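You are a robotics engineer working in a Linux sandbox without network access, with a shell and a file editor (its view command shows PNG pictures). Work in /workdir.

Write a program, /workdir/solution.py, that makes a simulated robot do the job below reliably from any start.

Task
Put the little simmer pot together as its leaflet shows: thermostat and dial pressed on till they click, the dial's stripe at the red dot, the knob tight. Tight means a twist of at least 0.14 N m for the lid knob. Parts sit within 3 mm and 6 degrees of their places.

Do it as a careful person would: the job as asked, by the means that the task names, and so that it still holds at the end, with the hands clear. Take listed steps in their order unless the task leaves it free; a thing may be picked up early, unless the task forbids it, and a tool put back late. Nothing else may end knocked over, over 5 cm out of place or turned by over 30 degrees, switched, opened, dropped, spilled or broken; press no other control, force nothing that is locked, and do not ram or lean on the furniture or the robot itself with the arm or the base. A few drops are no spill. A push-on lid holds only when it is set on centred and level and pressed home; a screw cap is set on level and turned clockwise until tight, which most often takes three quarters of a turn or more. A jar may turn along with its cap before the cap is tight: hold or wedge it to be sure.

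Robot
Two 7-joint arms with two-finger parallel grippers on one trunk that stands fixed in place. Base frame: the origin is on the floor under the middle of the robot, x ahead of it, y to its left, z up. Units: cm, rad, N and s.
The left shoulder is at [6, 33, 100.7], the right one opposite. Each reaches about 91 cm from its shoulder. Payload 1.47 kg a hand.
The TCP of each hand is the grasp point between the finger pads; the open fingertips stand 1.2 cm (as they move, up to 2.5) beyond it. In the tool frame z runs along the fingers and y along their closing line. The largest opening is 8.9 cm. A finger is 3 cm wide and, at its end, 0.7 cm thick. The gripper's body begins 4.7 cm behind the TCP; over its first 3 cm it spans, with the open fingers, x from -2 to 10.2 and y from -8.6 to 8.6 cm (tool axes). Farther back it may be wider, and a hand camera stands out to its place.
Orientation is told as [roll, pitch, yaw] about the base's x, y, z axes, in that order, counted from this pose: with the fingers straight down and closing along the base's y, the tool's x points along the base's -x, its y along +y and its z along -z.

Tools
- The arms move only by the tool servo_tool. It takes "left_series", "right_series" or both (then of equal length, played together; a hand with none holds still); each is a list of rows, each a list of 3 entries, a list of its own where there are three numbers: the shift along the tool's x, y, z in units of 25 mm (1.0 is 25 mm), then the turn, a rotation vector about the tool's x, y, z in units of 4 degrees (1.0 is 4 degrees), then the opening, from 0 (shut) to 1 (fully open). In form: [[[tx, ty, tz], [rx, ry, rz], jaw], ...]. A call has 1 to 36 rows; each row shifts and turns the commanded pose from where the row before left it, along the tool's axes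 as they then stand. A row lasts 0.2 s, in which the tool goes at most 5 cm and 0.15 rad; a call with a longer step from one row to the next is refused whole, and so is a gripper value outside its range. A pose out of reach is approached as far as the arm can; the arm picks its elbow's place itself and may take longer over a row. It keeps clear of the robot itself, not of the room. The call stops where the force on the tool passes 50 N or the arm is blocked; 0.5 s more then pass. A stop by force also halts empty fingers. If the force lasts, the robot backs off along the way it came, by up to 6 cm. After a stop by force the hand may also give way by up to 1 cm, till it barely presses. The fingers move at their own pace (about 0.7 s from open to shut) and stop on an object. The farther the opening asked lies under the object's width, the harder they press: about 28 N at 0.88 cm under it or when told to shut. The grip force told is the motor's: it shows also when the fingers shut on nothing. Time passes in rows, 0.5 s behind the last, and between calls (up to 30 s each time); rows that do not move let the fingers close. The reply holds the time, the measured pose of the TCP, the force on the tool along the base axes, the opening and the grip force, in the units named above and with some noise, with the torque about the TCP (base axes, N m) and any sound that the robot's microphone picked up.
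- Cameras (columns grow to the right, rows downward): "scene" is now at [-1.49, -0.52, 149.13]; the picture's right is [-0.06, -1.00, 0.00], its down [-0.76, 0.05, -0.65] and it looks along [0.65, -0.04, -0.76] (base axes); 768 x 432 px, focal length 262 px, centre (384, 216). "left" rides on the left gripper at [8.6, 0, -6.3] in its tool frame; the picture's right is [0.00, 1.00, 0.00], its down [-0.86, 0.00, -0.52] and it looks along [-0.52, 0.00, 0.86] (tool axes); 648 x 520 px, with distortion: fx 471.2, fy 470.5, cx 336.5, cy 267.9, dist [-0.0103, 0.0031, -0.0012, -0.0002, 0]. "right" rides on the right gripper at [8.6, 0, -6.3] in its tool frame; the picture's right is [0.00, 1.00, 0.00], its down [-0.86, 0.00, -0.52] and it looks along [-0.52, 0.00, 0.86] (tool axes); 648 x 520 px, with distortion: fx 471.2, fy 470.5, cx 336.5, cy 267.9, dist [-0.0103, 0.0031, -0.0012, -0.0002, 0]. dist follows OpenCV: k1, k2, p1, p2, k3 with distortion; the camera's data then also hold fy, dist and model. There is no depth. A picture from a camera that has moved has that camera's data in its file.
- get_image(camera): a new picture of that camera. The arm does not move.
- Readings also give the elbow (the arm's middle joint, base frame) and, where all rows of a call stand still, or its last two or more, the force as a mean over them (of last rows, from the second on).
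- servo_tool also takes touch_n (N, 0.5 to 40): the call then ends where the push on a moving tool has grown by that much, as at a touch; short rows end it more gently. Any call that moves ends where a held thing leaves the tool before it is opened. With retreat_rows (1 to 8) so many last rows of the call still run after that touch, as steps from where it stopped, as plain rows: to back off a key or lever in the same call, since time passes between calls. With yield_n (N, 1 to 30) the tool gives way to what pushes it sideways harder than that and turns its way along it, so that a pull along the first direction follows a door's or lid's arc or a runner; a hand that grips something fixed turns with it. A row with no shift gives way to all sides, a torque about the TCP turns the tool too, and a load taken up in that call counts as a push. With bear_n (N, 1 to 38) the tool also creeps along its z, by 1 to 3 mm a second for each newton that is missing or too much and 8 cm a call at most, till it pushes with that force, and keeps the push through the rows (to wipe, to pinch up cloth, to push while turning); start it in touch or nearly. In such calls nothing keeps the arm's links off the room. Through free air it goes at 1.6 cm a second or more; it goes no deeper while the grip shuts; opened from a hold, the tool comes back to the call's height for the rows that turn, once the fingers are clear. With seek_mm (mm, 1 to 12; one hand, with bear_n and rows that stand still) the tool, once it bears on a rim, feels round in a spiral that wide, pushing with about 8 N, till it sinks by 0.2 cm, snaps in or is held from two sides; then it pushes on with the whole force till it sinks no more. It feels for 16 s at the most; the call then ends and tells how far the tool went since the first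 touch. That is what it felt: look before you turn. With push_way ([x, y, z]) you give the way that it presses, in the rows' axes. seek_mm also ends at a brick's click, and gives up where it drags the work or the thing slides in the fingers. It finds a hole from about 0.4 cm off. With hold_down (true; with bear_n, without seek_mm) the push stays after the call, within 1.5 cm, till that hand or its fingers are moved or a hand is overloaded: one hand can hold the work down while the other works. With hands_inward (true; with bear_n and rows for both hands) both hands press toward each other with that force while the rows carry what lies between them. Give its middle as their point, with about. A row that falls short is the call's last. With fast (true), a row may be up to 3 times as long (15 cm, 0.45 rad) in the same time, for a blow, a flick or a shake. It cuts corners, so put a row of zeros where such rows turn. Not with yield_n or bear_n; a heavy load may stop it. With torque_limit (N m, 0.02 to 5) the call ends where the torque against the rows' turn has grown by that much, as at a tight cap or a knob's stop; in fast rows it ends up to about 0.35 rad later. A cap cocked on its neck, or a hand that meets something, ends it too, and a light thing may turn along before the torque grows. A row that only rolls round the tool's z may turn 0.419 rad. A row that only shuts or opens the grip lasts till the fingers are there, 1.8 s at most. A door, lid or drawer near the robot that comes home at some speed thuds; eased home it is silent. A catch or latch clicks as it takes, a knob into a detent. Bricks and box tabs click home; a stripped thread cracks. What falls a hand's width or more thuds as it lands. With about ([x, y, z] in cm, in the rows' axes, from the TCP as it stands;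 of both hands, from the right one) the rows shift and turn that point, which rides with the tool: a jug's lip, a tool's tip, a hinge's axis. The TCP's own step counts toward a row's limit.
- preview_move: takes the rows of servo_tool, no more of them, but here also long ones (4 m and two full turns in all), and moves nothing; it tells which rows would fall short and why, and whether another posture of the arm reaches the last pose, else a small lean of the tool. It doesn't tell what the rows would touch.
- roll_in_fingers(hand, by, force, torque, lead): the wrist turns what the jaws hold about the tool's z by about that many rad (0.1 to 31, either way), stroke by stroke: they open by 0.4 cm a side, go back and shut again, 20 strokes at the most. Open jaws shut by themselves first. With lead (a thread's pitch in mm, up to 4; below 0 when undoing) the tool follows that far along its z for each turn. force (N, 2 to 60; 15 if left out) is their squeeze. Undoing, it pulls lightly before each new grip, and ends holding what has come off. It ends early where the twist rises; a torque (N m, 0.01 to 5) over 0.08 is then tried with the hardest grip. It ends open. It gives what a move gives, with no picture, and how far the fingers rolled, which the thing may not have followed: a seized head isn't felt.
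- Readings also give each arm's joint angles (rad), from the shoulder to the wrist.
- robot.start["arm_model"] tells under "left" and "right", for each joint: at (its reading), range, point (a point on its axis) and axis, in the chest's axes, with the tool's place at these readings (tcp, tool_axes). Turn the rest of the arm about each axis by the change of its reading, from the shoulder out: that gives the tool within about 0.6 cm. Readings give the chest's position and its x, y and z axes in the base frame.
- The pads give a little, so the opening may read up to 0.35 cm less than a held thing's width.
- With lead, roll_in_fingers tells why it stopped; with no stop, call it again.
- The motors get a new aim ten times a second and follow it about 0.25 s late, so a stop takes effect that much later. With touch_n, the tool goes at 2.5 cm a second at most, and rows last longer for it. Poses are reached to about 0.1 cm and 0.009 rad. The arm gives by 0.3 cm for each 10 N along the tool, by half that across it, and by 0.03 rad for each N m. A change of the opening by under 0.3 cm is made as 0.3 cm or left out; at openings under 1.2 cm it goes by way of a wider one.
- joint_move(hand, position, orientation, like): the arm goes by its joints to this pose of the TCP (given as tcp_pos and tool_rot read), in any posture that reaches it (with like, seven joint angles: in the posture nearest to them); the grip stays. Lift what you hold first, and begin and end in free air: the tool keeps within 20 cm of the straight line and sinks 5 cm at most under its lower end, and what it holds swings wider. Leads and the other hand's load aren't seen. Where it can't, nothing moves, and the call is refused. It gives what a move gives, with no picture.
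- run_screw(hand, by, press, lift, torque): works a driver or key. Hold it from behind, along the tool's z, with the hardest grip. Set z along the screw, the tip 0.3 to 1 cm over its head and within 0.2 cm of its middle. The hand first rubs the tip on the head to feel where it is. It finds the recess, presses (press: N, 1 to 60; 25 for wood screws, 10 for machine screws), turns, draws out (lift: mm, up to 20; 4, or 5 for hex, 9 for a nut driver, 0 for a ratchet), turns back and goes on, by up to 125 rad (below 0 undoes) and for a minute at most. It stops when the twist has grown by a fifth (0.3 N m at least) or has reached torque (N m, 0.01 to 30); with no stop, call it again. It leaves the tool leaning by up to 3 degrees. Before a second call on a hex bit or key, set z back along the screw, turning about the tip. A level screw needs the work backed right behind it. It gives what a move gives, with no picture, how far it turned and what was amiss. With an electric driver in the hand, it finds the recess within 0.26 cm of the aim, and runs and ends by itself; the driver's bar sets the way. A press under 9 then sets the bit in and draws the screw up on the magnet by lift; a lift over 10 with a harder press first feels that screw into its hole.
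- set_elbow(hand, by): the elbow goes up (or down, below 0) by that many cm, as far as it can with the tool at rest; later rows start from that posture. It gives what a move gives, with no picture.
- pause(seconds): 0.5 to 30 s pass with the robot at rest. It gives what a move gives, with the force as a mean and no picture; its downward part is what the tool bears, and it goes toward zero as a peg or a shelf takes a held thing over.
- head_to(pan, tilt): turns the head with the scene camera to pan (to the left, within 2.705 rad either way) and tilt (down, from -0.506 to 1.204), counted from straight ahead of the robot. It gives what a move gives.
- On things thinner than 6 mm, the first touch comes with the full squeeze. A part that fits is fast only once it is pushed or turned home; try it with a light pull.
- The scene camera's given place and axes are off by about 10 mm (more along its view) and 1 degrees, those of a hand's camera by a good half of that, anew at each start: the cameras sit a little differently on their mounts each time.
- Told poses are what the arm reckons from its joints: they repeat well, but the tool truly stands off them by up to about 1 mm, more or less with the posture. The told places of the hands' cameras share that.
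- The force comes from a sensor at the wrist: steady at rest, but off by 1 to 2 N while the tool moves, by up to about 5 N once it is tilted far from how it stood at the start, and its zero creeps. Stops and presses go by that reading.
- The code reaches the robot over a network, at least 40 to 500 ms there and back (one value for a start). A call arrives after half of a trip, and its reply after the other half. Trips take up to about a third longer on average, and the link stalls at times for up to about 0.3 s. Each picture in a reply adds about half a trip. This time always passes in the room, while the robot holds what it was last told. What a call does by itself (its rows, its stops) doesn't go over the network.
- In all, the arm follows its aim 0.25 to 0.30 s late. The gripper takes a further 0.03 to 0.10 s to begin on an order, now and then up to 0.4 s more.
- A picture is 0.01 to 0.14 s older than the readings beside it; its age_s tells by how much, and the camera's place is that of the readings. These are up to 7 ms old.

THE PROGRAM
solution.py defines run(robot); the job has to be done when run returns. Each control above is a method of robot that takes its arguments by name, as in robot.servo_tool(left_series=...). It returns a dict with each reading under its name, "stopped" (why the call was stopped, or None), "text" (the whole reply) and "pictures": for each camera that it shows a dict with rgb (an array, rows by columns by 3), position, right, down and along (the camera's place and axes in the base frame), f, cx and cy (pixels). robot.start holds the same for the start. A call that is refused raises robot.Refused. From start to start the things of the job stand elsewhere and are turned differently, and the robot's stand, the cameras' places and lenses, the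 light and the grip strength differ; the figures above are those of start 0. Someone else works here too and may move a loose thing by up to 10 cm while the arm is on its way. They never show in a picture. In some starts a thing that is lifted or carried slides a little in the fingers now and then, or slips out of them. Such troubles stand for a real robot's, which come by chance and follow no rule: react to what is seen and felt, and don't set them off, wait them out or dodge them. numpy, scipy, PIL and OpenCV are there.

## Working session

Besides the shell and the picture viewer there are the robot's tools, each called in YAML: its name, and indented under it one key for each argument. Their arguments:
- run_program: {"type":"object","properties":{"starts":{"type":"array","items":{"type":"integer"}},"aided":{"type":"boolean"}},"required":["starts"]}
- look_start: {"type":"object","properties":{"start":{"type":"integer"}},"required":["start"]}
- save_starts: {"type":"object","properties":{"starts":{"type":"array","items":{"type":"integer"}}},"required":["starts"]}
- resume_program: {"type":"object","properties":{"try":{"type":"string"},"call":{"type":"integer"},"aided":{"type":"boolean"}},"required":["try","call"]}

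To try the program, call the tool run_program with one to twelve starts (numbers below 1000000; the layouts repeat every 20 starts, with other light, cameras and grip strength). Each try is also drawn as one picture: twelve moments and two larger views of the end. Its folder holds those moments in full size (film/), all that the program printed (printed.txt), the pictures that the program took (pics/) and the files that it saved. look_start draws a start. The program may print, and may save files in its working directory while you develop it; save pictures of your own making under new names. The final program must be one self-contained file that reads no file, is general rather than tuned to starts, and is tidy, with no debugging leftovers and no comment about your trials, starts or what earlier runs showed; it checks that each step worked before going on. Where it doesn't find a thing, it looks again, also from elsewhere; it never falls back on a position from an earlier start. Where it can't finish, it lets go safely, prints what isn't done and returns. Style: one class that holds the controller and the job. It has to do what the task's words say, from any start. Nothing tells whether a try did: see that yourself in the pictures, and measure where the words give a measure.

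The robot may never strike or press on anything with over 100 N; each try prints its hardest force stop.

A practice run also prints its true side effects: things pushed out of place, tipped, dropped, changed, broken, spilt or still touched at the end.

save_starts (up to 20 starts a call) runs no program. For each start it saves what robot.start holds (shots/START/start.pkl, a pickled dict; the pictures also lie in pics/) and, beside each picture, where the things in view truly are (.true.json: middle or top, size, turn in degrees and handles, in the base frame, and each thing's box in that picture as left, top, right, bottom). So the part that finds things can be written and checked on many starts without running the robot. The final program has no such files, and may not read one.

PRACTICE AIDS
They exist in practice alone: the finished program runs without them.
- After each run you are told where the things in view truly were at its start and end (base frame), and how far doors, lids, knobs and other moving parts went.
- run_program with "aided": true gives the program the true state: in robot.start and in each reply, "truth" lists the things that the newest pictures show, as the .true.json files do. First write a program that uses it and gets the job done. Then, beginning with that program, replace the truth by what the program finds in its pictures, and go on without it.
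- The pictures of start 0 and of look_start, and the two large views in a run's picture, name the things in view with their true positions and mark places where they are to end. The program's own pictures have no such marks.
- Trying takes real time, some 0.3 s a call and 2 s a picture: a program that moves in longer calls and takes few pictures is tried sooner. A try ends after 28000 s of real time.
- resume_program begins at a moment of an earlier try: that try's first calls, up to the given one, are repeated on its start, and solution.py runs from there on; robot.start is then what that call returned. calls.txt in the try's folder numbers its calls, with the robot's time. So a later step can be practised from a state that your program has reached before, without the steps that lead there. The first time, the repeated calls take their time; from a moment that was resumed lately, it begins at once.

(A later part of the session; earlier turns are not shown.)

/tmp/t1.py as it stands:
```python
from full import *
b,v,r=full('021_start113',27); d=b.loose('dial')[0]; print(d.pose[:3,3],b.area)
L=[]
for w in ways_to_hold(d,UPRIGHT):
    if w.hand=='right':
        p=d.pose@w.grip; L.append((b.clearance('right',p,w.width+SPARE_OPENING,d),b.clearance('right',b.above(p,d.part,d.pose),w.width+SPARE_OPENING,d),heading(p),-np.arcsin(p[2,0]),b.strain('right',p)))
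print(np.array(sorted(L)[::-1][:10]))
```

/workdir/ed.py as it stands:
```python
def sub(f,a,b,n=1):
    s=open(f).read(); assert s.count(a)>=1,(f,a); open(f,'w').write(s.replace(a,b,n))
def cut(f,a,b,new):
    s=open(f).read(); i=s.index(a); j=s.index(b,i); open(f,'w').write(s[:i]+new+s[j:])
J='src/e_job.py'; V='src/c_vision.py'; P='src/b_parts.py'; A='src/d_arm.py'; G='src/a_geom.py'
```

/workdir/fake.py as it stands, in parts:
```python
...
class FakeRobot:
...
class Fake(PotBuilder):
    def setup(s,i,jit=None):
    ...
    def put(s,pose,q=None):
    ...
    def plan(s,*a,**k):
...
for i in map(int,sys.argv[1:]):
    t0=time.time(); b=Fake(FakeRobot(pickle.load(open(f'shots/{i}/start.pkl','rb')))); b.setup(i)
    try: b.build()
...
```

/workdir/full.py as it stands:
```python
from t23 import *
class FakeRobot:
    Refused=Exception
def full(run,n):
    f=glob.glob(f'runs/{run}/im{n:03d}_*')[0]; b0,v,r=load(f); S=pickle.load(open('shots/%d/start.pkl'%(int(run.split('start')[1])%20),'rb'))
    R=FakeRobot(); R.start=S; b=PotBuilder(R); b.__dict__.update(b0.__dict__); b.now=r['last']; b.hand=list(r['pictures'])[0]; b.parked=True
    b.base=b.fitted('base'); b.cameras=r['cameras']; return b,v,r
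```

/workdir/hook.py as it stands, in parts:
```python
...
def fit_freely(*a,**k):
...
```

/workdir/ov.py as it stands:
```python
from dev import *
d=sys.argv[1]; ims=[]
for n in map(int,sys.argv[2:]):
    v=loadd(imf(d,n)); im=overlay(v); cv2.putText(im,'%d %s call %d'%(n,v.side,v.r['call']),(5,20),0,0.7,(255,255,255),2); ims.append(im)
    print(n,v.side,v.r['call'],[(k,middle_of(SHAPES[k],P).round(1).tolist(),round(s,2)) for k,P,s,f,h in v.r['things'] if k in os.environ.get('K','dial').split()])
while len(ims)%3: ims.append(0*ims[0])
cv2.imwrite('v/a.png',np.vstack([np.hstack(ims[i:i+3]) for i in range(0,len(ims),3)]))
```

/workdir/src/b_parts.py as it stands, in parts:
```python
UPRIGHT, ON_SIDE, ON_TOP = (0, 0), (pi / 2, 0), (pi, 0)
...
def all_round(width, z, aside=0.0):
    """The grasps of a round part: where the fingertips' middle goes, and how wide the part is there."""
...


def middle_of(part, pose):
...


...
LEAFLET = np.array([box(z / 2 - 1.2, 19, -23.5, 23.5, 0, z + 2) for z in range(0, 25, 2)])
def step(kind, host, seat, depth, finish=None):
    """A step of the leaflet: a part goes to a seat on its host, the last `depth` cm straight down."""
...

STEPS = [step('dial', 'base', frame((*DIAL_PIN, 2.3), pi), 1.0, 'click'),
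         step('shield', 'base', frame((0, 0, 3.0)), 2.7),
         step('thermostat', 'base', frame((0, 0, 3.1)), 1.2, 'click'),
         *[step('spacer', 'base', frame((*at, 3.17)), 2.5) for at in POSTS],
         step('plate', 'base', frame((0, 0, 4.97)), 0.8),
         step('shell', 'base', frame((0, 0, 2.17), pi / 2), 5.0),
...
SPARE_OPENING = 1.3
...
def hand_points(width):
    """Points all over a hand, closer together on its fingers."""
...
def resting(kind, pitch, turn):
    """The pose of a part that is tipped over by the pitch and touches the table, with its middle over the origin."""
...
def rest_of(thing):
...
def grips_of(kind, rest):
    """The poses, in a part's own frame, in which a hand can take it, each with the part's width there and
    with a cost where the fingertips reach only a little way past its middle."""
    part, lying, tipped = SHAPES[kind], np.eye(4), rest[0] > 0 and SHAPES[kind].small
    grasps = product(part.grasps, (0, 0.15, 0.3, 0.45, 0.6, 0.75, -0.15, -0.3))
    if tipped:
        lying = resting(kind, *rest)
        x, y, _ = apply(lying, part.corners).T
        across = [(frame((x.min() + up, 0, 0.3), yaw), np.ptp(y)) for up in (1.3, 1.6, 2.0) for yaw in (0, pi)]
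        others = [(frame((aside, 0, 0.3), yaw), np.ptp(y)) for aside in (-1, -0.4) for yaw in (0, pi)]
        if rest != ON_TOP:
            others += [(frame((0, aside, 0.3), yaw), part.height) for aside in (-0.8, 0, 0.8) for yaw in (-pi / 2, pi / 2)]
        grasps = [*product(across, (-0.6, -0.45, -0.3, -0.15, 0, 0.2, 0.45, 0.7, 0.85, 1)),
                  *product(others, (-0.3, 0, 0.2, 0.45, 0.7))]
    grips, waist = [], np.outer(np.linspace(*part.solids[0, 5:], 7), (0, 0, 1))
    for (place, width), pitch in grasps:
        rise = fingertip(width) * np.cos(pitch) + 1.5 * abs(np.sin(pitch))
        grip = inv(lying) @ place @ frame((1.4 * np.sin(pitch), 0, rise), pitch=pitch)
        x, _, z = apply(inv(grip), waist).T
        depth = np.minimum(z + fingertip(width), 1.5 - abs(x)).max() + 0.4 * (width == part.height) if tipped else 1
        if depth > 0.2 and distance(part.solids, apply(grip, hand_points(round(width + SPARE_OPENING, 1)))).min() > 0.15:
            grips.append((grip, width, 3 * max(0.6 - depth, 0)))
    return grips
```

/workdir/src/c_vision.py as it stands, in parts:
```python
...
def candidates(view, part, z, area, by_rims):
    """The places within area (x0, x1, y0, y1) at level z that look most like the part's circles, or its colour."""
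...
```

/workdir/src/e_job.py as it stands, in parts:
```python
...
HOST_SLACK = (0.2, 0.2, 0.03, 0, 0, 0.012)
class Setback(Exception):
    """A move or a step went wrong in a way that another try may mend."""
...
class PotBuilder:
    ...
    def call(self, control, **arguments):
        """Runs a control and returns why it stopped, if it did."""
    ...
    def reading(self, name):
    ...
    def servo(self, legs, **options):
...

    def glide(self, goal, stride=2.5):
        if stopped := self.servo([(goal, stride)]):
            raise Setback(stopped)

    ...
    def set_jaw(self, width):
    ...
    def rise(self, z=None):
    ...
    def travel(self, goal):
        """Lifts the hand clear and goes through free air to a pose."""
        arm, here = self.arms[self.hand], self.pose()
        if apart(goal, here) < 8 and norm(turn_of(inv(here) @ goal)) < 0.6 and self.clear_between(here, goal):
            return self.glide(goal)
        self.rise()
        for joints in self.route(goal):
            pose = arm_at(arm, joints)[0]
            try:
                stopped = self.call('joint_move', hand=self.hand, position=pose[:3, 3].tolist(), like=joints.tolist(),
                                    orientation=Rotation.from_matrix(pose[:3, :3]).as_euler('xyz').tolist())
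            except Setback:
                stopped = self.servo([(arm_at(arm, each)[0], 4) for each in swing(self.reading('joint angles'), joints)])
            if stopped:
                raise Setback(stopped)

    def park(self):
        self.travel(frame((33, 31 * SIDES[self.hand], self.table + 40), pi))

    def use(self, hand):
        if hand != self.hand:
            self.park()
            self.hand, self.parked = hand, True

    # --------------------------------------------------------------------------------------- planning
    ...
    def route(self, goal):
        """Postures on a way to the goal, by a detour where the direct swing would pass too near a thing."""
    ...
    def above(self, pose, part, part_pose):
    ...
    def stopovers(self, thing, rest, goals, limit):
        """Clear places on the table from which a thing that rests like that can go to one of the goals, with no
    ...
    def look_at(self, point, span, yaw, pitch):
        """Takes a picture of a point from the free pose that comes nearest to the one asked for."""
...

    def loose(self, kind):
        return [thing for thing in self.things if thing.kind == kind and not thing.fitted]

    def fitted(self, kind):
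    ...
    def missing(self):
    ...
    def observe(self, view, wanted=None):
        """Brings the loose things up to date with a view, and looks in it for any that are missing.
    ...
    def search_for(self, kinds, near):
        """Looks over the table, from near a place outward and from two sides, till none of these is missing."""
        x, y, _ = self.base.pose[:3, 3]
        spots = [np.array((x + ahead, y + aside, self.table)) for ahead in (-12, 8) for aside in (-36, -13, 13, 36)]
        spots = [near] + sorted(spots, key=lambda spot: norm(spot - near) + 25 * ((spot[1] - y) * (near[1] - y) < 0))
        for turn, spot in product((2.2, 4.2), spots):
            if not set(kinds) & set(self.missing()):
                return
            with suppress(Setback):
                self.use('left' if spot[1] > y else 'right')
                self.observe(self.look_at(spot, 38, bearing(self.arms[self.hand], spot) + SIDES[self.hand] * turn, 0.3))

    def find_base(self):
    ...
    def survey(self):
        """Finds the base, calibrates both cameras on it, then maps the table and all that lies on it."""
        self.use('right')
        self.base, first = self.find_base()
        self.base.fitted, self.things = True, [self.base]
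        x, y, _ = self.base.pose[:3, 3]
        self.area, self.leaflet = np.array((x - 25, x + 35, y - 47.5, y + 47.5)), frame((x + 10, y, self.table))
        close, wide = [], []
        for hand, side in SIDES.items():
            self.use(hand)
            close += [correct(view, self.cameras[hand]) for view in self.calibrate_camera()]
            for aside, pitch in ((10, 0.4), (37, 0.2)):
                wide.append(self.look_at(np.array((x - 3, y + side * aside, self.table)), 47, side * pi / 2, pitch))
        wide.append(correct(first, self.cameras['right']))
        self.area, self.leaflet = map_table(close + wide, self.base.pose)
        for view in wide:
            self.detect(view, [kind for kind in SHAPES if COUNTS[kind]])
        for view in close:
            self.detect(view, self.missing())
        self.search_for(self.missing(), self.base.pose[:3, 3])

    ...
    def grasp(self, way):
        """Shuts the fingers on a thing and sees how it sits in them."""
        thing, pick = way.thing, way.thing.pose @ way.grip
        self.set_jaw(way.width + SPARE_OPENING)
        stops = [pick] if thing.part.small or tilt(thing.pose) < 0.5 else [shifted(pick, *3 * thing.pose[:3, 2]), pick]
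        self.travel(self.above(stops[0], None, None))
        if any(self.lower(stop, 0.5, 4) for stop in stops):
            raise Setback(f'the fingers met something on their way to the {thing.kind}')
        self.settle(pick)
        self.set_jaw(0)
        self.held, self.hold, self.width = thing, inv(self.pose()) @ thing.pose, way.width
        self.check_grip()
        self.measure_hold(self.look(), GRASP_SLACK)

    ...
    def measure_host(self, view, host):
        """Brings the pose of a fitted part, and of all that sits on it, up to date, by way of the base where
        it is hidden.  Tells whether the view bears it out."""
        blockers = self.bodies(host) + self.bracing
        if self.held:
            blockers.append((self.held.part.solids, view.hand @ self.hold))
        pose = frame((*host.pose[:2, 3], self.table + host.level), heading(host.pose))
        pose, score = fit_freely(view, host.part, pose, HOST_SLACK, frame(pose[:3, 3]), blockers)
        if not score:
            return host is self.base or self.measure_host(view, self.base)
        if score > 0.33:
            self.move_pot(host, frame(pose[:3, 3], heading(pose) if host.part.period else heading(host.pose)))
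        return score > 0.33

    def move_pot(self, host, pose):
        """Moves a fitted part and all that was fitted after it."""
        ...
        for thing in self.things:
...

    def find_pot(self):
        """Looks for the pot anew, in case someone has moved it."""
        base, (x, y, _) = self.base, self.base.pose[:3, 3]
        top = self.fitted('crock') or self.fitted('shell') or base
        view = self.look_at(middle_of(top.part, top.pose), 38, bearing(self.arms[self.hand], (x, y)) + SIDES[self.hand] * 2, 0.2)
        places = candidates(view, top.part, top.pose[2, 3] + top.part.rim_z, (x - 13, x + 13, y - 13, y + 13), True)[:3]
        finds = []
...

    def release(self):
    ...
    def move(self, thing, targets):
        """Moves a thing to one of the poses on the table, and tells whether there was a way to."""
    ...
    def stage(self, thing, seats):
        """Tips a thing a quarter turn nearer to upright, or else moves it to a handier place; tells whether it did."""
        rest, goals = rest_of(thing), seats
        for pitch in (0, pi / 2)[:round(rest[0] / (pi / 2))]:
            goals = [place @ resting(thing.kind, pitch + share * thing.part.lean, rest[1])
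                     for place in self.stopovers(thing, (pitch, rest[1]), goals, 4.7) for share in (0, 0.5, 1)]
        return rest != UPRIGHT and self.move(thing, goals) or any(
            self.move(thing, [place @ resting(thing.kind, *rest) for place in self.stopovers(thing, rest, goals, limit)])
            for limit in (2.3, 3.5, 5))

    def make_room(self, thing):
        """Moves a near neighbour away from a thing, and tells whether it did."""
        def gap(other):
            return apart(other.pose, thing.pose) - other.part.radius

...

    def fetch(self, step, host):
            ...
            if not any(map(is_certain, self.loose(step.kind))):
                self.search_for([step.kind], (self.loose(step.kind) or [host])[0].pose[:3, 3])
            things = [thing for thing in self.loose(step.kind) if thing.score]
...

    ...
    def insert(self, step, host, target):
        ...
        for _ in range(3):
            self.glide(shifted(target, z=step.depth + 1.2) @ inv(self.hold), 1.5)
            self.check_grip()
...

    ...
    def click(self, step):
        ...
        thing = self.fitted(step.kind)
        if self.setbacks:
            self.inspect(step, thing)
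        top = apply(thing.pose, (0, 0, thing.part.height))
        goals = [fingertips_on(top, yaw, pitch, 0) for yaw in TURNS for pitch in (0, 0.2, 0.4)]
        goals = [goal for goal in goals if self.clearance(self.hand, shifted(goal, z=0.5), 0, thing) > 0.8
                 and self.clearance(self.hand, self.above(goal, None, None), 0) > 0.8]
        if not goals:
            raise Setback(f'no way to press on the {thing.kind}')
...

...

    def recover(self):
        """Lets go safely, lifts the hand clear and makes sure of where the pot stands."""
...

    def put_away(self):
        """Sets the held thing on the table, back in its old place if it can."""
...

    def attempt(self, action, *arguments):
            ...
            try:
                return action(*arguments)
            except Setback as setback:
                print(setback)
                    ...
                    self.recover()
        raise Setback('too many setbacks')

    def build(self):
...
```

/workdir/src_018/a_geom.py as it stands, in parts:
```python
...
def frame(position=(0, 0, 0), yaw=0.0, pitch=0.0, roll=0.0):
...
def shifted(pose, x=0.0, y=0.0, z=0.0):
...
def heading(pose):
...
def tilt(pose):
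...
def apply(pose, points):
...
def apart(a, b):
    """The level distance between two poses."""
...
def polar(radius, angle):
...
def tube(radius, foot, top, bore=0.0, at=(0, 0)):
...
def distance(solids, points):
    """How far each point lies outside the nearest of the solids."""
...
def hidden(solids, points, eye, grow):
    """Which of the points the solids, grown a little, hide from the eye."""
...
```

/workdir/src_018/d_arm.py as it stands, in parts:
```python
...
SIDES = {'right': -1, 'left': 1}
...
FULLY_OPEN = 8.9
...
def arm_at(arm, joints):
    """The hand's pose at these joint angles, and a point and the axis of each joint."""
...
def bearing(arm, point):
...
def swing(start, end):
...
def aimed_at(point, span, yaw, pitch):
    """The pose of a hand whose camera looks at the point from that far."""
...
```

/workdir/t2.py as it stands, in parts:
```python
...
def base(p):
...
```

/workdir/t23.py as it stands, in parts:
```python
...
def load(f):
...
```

```bash
cd /workdir && cp -r src src_021 && cat > /tmp/e30.py <<'E'
from ed import *
sub(P,"(0, 0.15, 0.3, 0.45, 0.6, 0.75, -0.15, -0.3))","(0, 0.15, 0.3, 0.45, 0.6, 0.75, -0.15, -0.3, -0.45))")
sub(J,'''    def glide(self, goal, stride=2.5):
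        if stopped := self.servo([(goal, stride)]):''','''    def glide(self, goal, stride=2.5, **options):
        if stopped := self.servo([(goal, stride)], **options):''')
sub(J,"self.glide(shifted(target, z=step.depth + 1.2) @ inv(self.hold), 1.5)","self.glide(shifted(target, z=step.depth + 1.2) @ inv(self.hold), 0.7, touch_n=6)")
cut(J,"        for joints in self.route(goal):","    def park(self):",'''        for joints in self.route(goal):
            start = self.reading('joint angles')
            sweep = abs(joints - start)[6] * max(tilt(arm_at(arm, each)[0]) for each in (start, joints))
            for stop in np.linspace(start, joints, int(sweep) + 2)[1:]:
                self.move_joints(stop)

    def move_joints(self, joints):
        arm = self.arms[self.hand]
        pose = arm_at(arm, joints)[0]
        try:
            stopped = self.call('joint_move', hand=self.hand, position=pose[:3, 3].tolist(), like=joints.tolist(),
                                orientation=Rotation.from_matrix(pose[:3, :3]).as_euler('xyz').tolist())
        except Setback:
            stopped = self.servo([(arm_at(arm, each)[0], 4) for each in swing(self.reading('joint angles'), joints)])
        if stopped:
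            raise Setback(stopped)

''')
sub(J,'''"""Lifts the hand clear and goes through free air to a pose."""''','''"""Lifts the hand clear and goes through free air to a pose.  A leaning hand is rolled in short legs,
        which keeps the arm near the checked way."""''')
cut(J,"        pose = frame((*host.pose[:2, 3], self.table + host.level), heading(host.pose))","    def move_pot(",'''        pose = frame((*host.pose[:2, 3], self.table + host.level), heading(host.pose))
        pose, score = fit_freely(view, host.part, pose, HOST_SLACK, frame(pose[:3, 3]), blockers)
        if score > 0.3 + 0.25 * apart(pose, host.pose):
            self.move_pot(host, frame(pose[:3, 3], heading(pose) if host.part.period else heading(host.pose)))
            return True
        return not score if host is self.base else self.measure_host(view, self.base)

''')
sub(J,'''by way of the base where
        it is hidden.  Tells whether the view bears it out."""''','''by way of the base where
        it is not seen clearly enough.  Tells whether the view bears it out."""''')
sub(J,'''                self.use('left' if spot[1] > y else 'right')
''','''                self.use('left' if spot[1] > y else 'right')
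                self.set_jaw(FULLY_OPEN)
''')
cut(J,"    def recover(self):","    def put_away(self):",'''    def let_go(self):
        """Empties the hand safely and lifts it clear."""
        if thing := self.held:
            self.set_jaw(0)
            if self.reading('width') < min(self.width / 2, 0.5):
                thing.pose = frame((*(self.pose() @ self.hold)[:2, 3], self.table))
                thing.score, self.held = 0, None
            elif norm((self.pose() @ self.hold - thing.pose)[:3, 3]) < 0.7:
                self.release()
            else:
                self.put_away()
        self.rise()

    def recover(self):
        """Lets go, then makes sure of where the pot stands and of the loose things round the hand."""
        place = self.pose()
        self.let_go()
        self.set_jaw(FULLY_OPEN)
        near = [thing for thing in self.things if not thing.fitted and apart(thing.pose, place) < 12 + 2 * thing.part.radius]
        for thing in near:
            thing.score = 0
        if self.base:
            self.find_pot()
            self.search_for([thing.kind for thing in near], frame((*place[:2, 3], self.table))[:3, 3])

''')
cut(J,"            try:\n                return action(*arguments)","        raise Setback('too many setbacks')",'''            try:
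                if self.setbacks:
                    self.recover()
                return action(*arguments)
            except Setback as setback:
                print(setback)
''')
sub(J,'''        with suppress(Setback):
            self.park()
        if tasks:''','''        with suppress(Setback):
            self.let_go()
            self.park()
        if tasks:''')
sub(J,"frame((*place[:2, 3], self.table))[:3, 3])","place[:2, 3])")
sub(J,'''        spots = [np.array((x + ahead, y + aside, self.table)) for ahead in (-12, 8) for aside in (-36, -13, 13, 36)]
        spots = [near] + sorted(spots, key=lambda spot: norm(spot - near) + 25 * ((spot[1] - y) * (near[1] - y) < 0))
        for turn, spot in product((2.2, 4.2), spots):''','''        spots = [np.array((x + ahead, y + aside)) for ahead in (-12, 8) for aside in (-36, -13, 13, 36)]
        spots = [near] + sorted(spots, key=lambda spot: norm(spot - near) + 25 * ((spot[1] - y) * (near[1] - y) < 0))
        for turn, spot in product((2.2, 4.2), spots):''')
sub(J,"self.observe(self.look_at(spot, 38, bearing(self.arms[self.hand], spot) + SIDES[self.hand] * turn, 0.3))","yaw = bearing(self.arms[self.hand], spot) + SIDES[self.hand] * turn\n                self.observe(self.look_at(np.r_[spot, self.table], 38, yaw, 0.3))")
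sub(J,"self.search_for(self.missing(), self.base.pose[:3, 3])","self.search_for(self.missing(), self.base.pose[:2, 3])")
sub(J,"(self.loose(step.kind) or [host])[0].pose[:3, 3])","(self.loose(step.kind) or [host])[0].pose[:2, 3])")
E
./py /tmp/e30.py && ./py /tmp/t1.py | head -5
```

```text
[ 46.28 -45.26  74.09] [ 41.16 104.41 -48.5   51.  ]
[[ 0.44  0.72 -1.75 -0.45  1.46]
 [ 0.17  0.17 -2.01 -0.45  1.49]
 [-0.09  0.95 -1.49 -0.45  1.42]
 [-0.18 -0.18 -2.27 -0.45  1.51]
```

```bash
cd /workdir && cat > /tmp/e31.py <<'E'
from ed import *
cut(J,"        near = [thing for thing in self.things if not thing.fitted and apart(thing.pose, place)","    def put_away(self):",'''        if self.base:
            self.find_pot()
            near = [thing for thing in self.things
                    if not thing.fitted and apart(thing.pose, place) < 12 + 2 * thing.part.radius]
            for thing in near:
                if thing.score and not thing.part.small:
                    self.observe(self.look_over(thing.pose[:2, 3]), thing)
            self.observe(self.look_over(place[:2, 3]))
            self.search_for([thing.kind for thing in near], place[:2, 3])

''')
sub(J,'''                self.set_jaw(FULLY_OPEN)
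                yaw = bearing(self.arms[self.hand], spot) + SIDES[self.hand] * turn
                self.observe(self.look_at(np.r_[spot, self.table], 38, yaw, 0.3))''','''                self.observe(self.look_over(spot, turn))''')
sub(J,'''    def loose(self, kind):''','''    def look_over(self, spot, turn=2.2):
        """Takes a wide picture of a spot on the table, with the fingers out of the way."""
        self.set_jaw(FULLY_OPEN)
        yaw = bearing(self.arms[self.hand], spot) + SIDES[self.hand] * turn
        return self.look_at(np.r_[spot, self.table], 38, yaw, 0.3)

    def loose(self, kind):''')
sub(J,'''        self.let_go()
        self.set_jaw(FULLY_OPEN)
''','''        self.let_go()
''')
sub(J,'''        top = self.fitted('crock') or self.fitted('shell') or base
        view = self.look_at(middle_of(top.part, top.pose), 38, bearing(self.arms[self.hand], (x, y)) + SIDES[self.hand] * 2, 0.2)
''','''        top = self.fitted('crock') or self.fitted('shell') or base
        view = self.look_over((x, y), 2.0, middle_of(top.part, top.pose)[2] - self.table)
''')
sub(J,'''    def look_over(self, spot, turn=2.2):
        """Takes a wide picture of a spot on the table, with the fingers out of the way."""''','''    def look_over(self, spot, turn=2.2, height=0.0):
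        """Takes a wide picture of a spot on the table, with the fingers out of the way."""''')
sub(J,"return self.look_at(np.r_[spot, self.table], 38, yaw, 0.3)","return self.look_at(np.r_[spot, self.table + height], 38, yaw, 0.3)")
E
./py /tmp/e31.py
cat > fuzz.py <<'E'
# offline planner fuzz: one part of a layout is moved by up to 10 cm; plans only the parts near it
import sys
ARGS=sys.argv[1:]; sys.argv=sys.argv[:1]
exec(open('/workdir/fake.py').read())
class Quick(Fake):
    def survey(s):
        s.base=s.B; s.B.fitted=True; s.things=s.truth; s.area=s.A; s.leaflet=s.L; s.parked=True; s.hand='right'; s.put(frame((33,-31,114),pi)); s.hand='left'; s.put(frame((33,31,114),pi))
    def screw(s,st): pass
    def click(s,st): pass
    def search_for(s,*a): pass
    def recover(s): raise KeyError
    def place(s,st):
        if not any(any(t is u for u in s.hard) for t in s.loose(st.kind)):
            t=s.loose(st.kind)[0]; h=s.fitted(st.host); t.pose=h.pose@st.seat; t.fitted=True; t.level=h.level+st.seat[2,3]; return
        super().place(st)
for seed in range(int(ARGS[0]),int(ARGS[1])):
    g=np.random.default_rng(seed); i=seed%20; t0=time.time(); b=Quick(FakeRobot(pickle.load(open(f'shots/{i}/start.pkl','rb')))); b.setup(i)
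    b.A[2:]=b.B.pose[1,3]+np.array((-49.6,50)); b.A[2]=min(b.A[2],min(t.pose[1,3]-t.part.radius for t in b.truth)-1); L=[t for t in b.truth if t.kind!='base']
    for _ in range(9999):
        t=L[g.integers(len(L))]; P=shifted(t.pose,*polar(g.uniform(4,10),g.uniform(0,7))); m=middle_of(t.part,P); R=t.part.radius
        gaps=[distance(u.part.solids*[1,1,1,1,1,0,0]+[0,0,0,0,0,-9,19] if tilt(u.pose)<1 else np.array([tube(1.6,-9,9)]),apply(inv(u.pose),[m]))[0]-R for u in b.truth if u is not t]
        inside=any(apart(u.pose,P)<u.part.radius for u in b.truth if u is not t)
        edge=min(m[0]-R-b.A[0],m[1]-R-b.A[2],b.A[3]-m[1]-R); leaf=distance(LEAFLET[:1],apply(inv(b.L),[m]))[0]-R+1.2
        if min(gaps)>0.4 and not inside and edge>1.5 and leaf>0.5 and min(min(gaps),edge-2,leaf-2)<2.5: break
    t.pose=P; b.hard=[u for u in L if apart(u.pose,P)<t.part.radius+u.part.radius+8]
    try: b.build(); r='ok'
    except KeyError: r='FAIL'
    print(seed,r,t.kind,m[:2].round(1),'gap %.1f edge %.1f leaf %.1f'%(min(gaps),edge,leaf),'%.0fs'%(time.time()-t0),' | '.join(b.notes) if r!='ok' else len(b.notes),flush=True)
E
export OMP_NUM_THREADS=1 OPENBLAS_NUM_THREADS=1; (timeout 560 python3 fuzz.py 0 100 > /tmp/f0.txt 2>&1 & timeout 560 python3 fuzz.py 100 200 > /tmp/f1.txt 2>&1; wait); cat /tmp/f0.txt /tmp/f1.txt | grep -c " ok "; cat /tmp/f0.txt /tmp/f1.txt | grep -v " ok " | cut -c1-220
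```

```text
71
a pose is out of reach
22 FAIL thermostat [42.2 11.4] gap 0.7 edge 8.7 leaf 32.7 69s space:l0.00 c3.2 | therm:l0.00>0.00 c1.1 | via
```

```bash
cd /workdir && export OMP_NUM_THREADS=1; sed 's/    def recover(s): raise KeyError/    def recover(s): raise KeyError\n    def route(s,g):\n        try: return super().route(g)\n        except Setback:\n            import traceback; traceback.print_stack(limit=7); print(s.hand,g[:3,3],heading(g),tilt(g),stretch(s.arms[s.hand],g),s.held and s.held.kind, s.last.hand); raise/' fuzz.py > /tmp/fz.py; python3 /tmp/fz.py 22 23 2>&1 | tail -22; awk '{print $3}' /tmp/f0.txt /tmp/f1.txt | sort | uniq -c; sort -k13 -n /tmp/f0.txt /tmp/f1.txt | awk '$NF>5' | cut -c1-100
```

```text
  File "<string>", line 1399, in stage
  File "<string>", line 1389, in move
  File "<string>", line 1298, in take
  File "<string>", line 1310, in grasp
  File "<string>", line 41, in travel
  File "<string>", line 943, in travel
  File "/tmp/fz.py", line 15, in route
    import traceback; traceback.print_stack(limit=7); print(s.hand,g[:3,3],heading(g),tilt(g),stretch(s.arms[s.hand],g),s.held and s.held.kind, s.last.hand); raise
left [44.89 13.7  89.07] 3.141592653589793 0.6999999999999998 (np.float64(23.73359832658646), np.float64(0.7146801952957627)) None left
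a pose is out of reach
22 FAIL thermostat [42.2 11.4] gap 0.7 edge 8.7 leaf 32.7 65s space:l0.00 c3.2 | therm:l0.00>0.00 c1.1 | via
      4 crock
      3 dial
     12 handle
      1 is
      7 knob
      4 lid
      6 plate
      2 shell
      7 shield
     22 spacer
      5 thermostat
22 FAIL thermostat [42.2 11.4] gap 0.7 edge 8.7 leaf 32.7 69s space:l0.00 c3.2 | therm:l0.00>0.00 c1
a pose is out of reach
101 ok plate [59.3 29.7] gap 1.3 edge 10.6 leaf 18.2 15s 6
124 ok plate [39.1 34.1] gap 4.5 edge 2.0 leaf 26.8 23s 6
7 ok spacer [33.5 13.7] gap 1.5 edge 4.0 leaf 34.4 28s 6
10 ok spacer [39.6 16.6] gap 0.6 edge 12.7 leaf 21.8 33s 7
127 ok spacer [34.8 17.6] gap 2.1 edge 5.3 leaf 33.1 28s 7
15 ok spacer [66.8 46.5] gap 6.4 edge 3.3 leaf 22.8 14s 7
2 ok thermostat [42.8 10.3] gap 1.2 edge 9.3 leaf 32.1 18s 7
6 ok shell [67.2 23.5] gap 0.6 edge 17.8 leaf 4.8 37s 7
112 ok spacer [39.8 12.3] gap 0.5 edge 2.6 leaf 35.8 24s 8
114 ok spacer [42.7 15.1] gap 1.3 edge 10.5 leaf 23.3 31s 8
116 ok spacer [31.5 30.2] gap 2.0 edge 7.9 leaf 30.9 24s 8
12 ok handle [ 44.6 -37.3] gap 1.8 edge 5.7 leaf 29.4 8s 6
121 ok spacer [58.1 21.8] gap 0.9 edge 14.2 leaf 24.2 25s 8
135 ok handle [52.7 11.8] gap 0.9 edge 7.1 leaf 27.9 23s 8
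18 ok plate [40.2 36.4] gap 1.4 edge 7.0 leaf 16.7 30s 8
32 ok spacer [39.1  8.9] gap 1.5 edge 1.9 leaf 36.5 20s 8
102 ok knob [ 40.2 -24.6] gap 1.4 edge 6.1 leaf 30.9 9s 7
19 ok shell [49.  17.4] gap 1.5 edge 12.2 leaf 10.9 43s 9
105 ok spacer [32.3 19.4] gap 1.1 edge 8.9 leaf 28.7 52s 10
117 ok spacer [37.  21.5] gap 0.5 edge 9.4 leaf 29.0 56s 10
17 ok thermostat [37.6 21.6] gap 0.4 edge 9.8 leaf 28.2 42s 10
107 ok crock [ 46.7 -21.1] gap 0.5 edge 10.6 leaf 14.7 11s 7
13 ok knob [ 53.8 -22.6] gap 1.4 edge 5.7 leaf 31.1 11s 6
136 ok handle [ 36.2 -23. ] gap 1.7 edge 10.9 leaf 19.9 29s 9
```

```bash
cd /workdir && cat > /tmp/e32.py <<'E'
from ed import *
sub(J,"self.travel(self.above(stops[0], None, None))","self.travel(self.above(stops[0], thing.part, thing.pose))")
E
./py /tmp/e32.py; awk 'length>120 {print FILENAME":"FNR": "$0}' src/*.py; cat build.py undef.py; python3 -m pyflakes --version 2>&1 | head -1
```

```text
src/b_parts.py:74:         rims=(0.8, 0.36), rim_z=1.8, patch=(0.58, 1.8), least=0.5, grasps=all_round(1.6, 0.5), rests=(ON_SIDE,), lean=0.5),
src/b_parts.py:194:             others += [(frame((0, aside, 0.3), yaw), part.height) for aside in (-0.8, 0, 0.8) for yaw in (-pi / 2, pi / 2)]
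src/b_parts.py:203:         if depth > 0.2 and distance(part.solids, apply(grip, hand_points(round(width + SPARE_OPENING, 1)))).min() > 0.15:
src/c_vision.py:317:         return offsets[np.where((side * offsets > nearest) & (side * offsets < farthest), fall, -99).argmax()] - cell / 2
src/e_job.py:236:         return (2 * tilt(pose) + tilt(pose) ** 2 + 0.2 * max(length - 57, 25 - length, 0) + 0.01 * length + max(abs(roll) - 2.1, 0)
src/e_job.py:317:             pose = aimed_at(point + 3.5 * draw * back, span * (1 - 0.1 * nearer), yaw + 0.25 * turn, pitch + 0.15 * lean)
src/e_job.py:359:         places = candidates(view, part, self.table + (part.rim_z if by_rims else middle_of(part, resting(kind, *rest))[2]), self.area, by_rims)
src/e_job.py:366:             guess.pose, guess.score = self.judge(view, kind, guess.pose, 0.4 if by_rims else max(0.9, 0.45 * part.radius), blockers)
src/e_job.py:423:         wishes = [(0.6, 0, 27), (2.2, 0.1, 30), (3.6, 0.5, 24), (5.4, 0, 24), (4.4, 0.2, 28), (3, 0.4, 28), (1.4, 0.2, 25)]
src/e_job.py:547:             blockers = [(thing.part.solids, shift @ thing.pose) for thing in self.things if thing.fitted and thing is not base]
src/e_job.py:583:             self.move(thing, [place @ resting(thing.kind, *rest) for place in self.stopovers(thing, rest, goals, limit)])
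import sys,glob
s=''.join(open(f).read() for f in sorted(glob.glob('/workdir/src/*.py')))
for f in sys.argv[1:]: s+=open(f).read()
compile(s,'solution.py','exec'); open('/workdir/solution.py','w').write(s); print(len(s.splitlines()),'lines')
import ast,sys,builtins,re
src=open('solution.py').read(); t=ast.parse(src)
defined=set(dir(builtins))
for n in ast.walk(t):
    if isinstance(n,(ast.FunctionDef,ast.ClassDef)): defined.add(n.name)
    if isinstance(n,ast.Name) and isinstance(n.ctx,ast.Store): defined.add(n.id)
    if isinstance(n,ast.arg): defined.add(n.arg)
    if isinstance(n,ast.alias): defined.add((n.asname or n.name).split('.')[0])
    if isinstance(n,ast.ExceptHandler) and n.name: defined.add(n.name)
used={n.id for n in ast.walk(t) if isinstance(n,ast.Name) and isinstance(n.ctx,ast.Load)}
attrs={n.attr for n in ast.walk(t) if isinstance(n,ast.Attribute)}
print('undefined',used-defined)
print('unused',defined-used-attrs-set(dir(builtins)))
meth={n.name for n in ast.walk(t) if isinstance(n,ast.FunctionDef)}|{n.attr for n in ast.walk(t) if isinstance(n,ast.Attribute) and isinstance(n.ctx,ast.Store)}
print('self?',{n.attr for n in ast.walk(t) if isinstance(n,ast.Attribute) and isinstance(n.value,ast.Name) and n.value.id in('self','s')}-meth)
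python3.13: No module named pyflakes
```

```bash
cd /workdir && cat > /tmp/e33.py <<'E'
from ed import *
sub(P,"least=0.5, grasps=all_round(1.6, 0.5), rests=(ON_SIDE,), lean=0.5),","least=0.5,\n        grasps=all_round(1.6, 0.5), rests=(ON_SIDE,), lean=0.5),")
sub(P,"part.height) for aside in (-0.8, 0, 0.8) for yaw","part.height)\n                       for aside in (-0.8, 0, 0.8) for yaw")
sub(P,"        if depth > 0.2 and distance(part.solids, apply(grip, hand_points(round(width + SPARE_OPENING, 1)))).min() > 0.15:",
"        hand = apply(grip, hand_points(round(width + SPARE_OPENING, 1)))\n        if depth > 0.2 and distance(part.solids, hand).min() > 0.15:")
sub(V,"        return offsets[np.where((side * offsets > nearest) & (side * offsets < farthest), fall, -99).argmax()] - cell / 2",
"        likely = (side * offsets > nearest) & (side * offsets < farthest)\n        return offsets[np.where(likely, fall, -99).argmax()] - cell / 2")
sub(J,"0.01 * length + max(abs(roll) - 2.1, 0)\n                + 0.1 * across)","0.01 * length\n                + max(abs(roll) - 2.1, 0) + 0.1 * across)")
sub(J,"            pose = aimed_at(point + 3.5 * draw * back, span * (1 - 0.1 * nearer), yaw + 0.25 * turn, pitch + 0.15 * lean)",
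"            aim = point + 3.5 * draw * back\n            pose = aimed_at(aim, span * (1 - 0.1 * nearer), yaw + 0.25 * turn, pitch + 0.15 * lean)")
sub(J,"        places = candidates(view, part, self.table + (part.rim_z if by_rims else middle_of(part, resting(kind, *rest))[2]), self.area, by_rims)",
"        height = part.rim_z if by_rims else middle_of(part, resting(kind, *rest))[2]\n        reach = 0.4 if by_rims else max(0.9, 0.45 * part.radius)\n        places = candidates(view, part, self.table + height, self.area, by_rims)")
sub(J,"guess.pose, 0.4 if by_rims else max(0.9, 0.45 * part.radius), blockers)","guess.pose, reach, blockers)")
sub(J,"(5.4, 0, 24), (4.4, 0.2, 28), (3, 0.4, 28), (1.4, 0.2, 25)]","(5.4, 0, 24),\n                  (4.4, 0.2, 28), (3, 0.4, 28), (1.4, 0.2, 25)]")
sub(J,"shift @ thing.pose) for thing in self.things if thing.fitted and thing is not base]","shift @ thing.pose) for thing in self.things\n                        if thing.fitted and thing is not base]")
cut(J,"        rest, goals = rest_of(thing), seats\n","    def make_room",'''        rest, goals = rest_of(thing), seats
        for pitch in (0, pi / 2)[:round(rest[0] / (pi / 2))]:
            goals = [place @ resting(thing.kind, pitch + share * thing.part.lean, rest[1])
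                     for place in self.stopovers(thing, (pitch, rest[1]), goals, 4.7) for share in (0, 0.5, 1)]
        if rest != UPRIGHT and self.move(thing, goals):
            return True
        lying = resting(thing.kind, *rest)
        return any(self.move(thing, [place @ lying for place in self.stopovers(thing, rest, goals, limit)])
                   for limit in (2.3, 3.5, 5))

''')
E
./py /tmp/e33.py; awk 'length>120 {print FILENAME":"FNR": "$0}' src/*.py; python3 build.py; python3 undef.py; export OMP_NUM_THREADS=1; (python3 fuzz.py 22 23 & python3 fake.py 13 | cut -c1-900; wait); cat > /tmp/t5.py <<'E'
from full import *
b,v,r=full('021_start113',27); d=b.loose('dial')[0]; seats=[b.base.pose@STEPS[0].seat]
def take(things,targets):
    w=b.plan(things,targets); print(len(targets),w and (w.hand,w.cost,w.target[:3,3],heading(w.start@w.grip),tilt(w.start@w.grip))); return w
b.take=take; b.set_down=lambda t:None; take([d],seats); print(b.stage(d,seats))
E
./py /tmp/t5.py
```

```text
1743 lines
undefined set()
unused {'click', '__init__', 'centre', 'screw', '_'}
self? set()
13 28s via | lookr5(6,0.2) | lookl1(5,0.0) | via | via | dial:r0.45 c5.2 | via | shiel:l0.00 c3.5 | therm:l0.15 c4.1 | space:l0.45 c4.9 | space:l0.15 c3.7 | via | space:r0.15 c4.0 | plate:l0.00 c2.5 | shell:l0.00 c2.0 | handl:r0.15 c3.9 | handl:l0.15 c4.7 | crock:r0.00 c2.7 | via | lid:r0.45 c4.2 | knob:r0.45 c3.9 | SCREW holder left yaw -1.05 tilt 1.10 q [0.3  0.51 0.   1.84 1.79 0.67 0.9 ]; n9 tilt 0.45 4.4s | via | via | via
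22 ok thermostat [42.2 11.4] gap 0.7 edge 8.7 leaf 32.7 70s 10
1 None
76 ('right', np.float64(4.9284661792597415), array([ 51.3 , -10.65,  74.09]), np.float64(-1.7475607316539734), np.float64(0.45000000000000007))
True
```

```bash
cd /workdir && python3 build.py hook.py
```

```text
1827 lines
```

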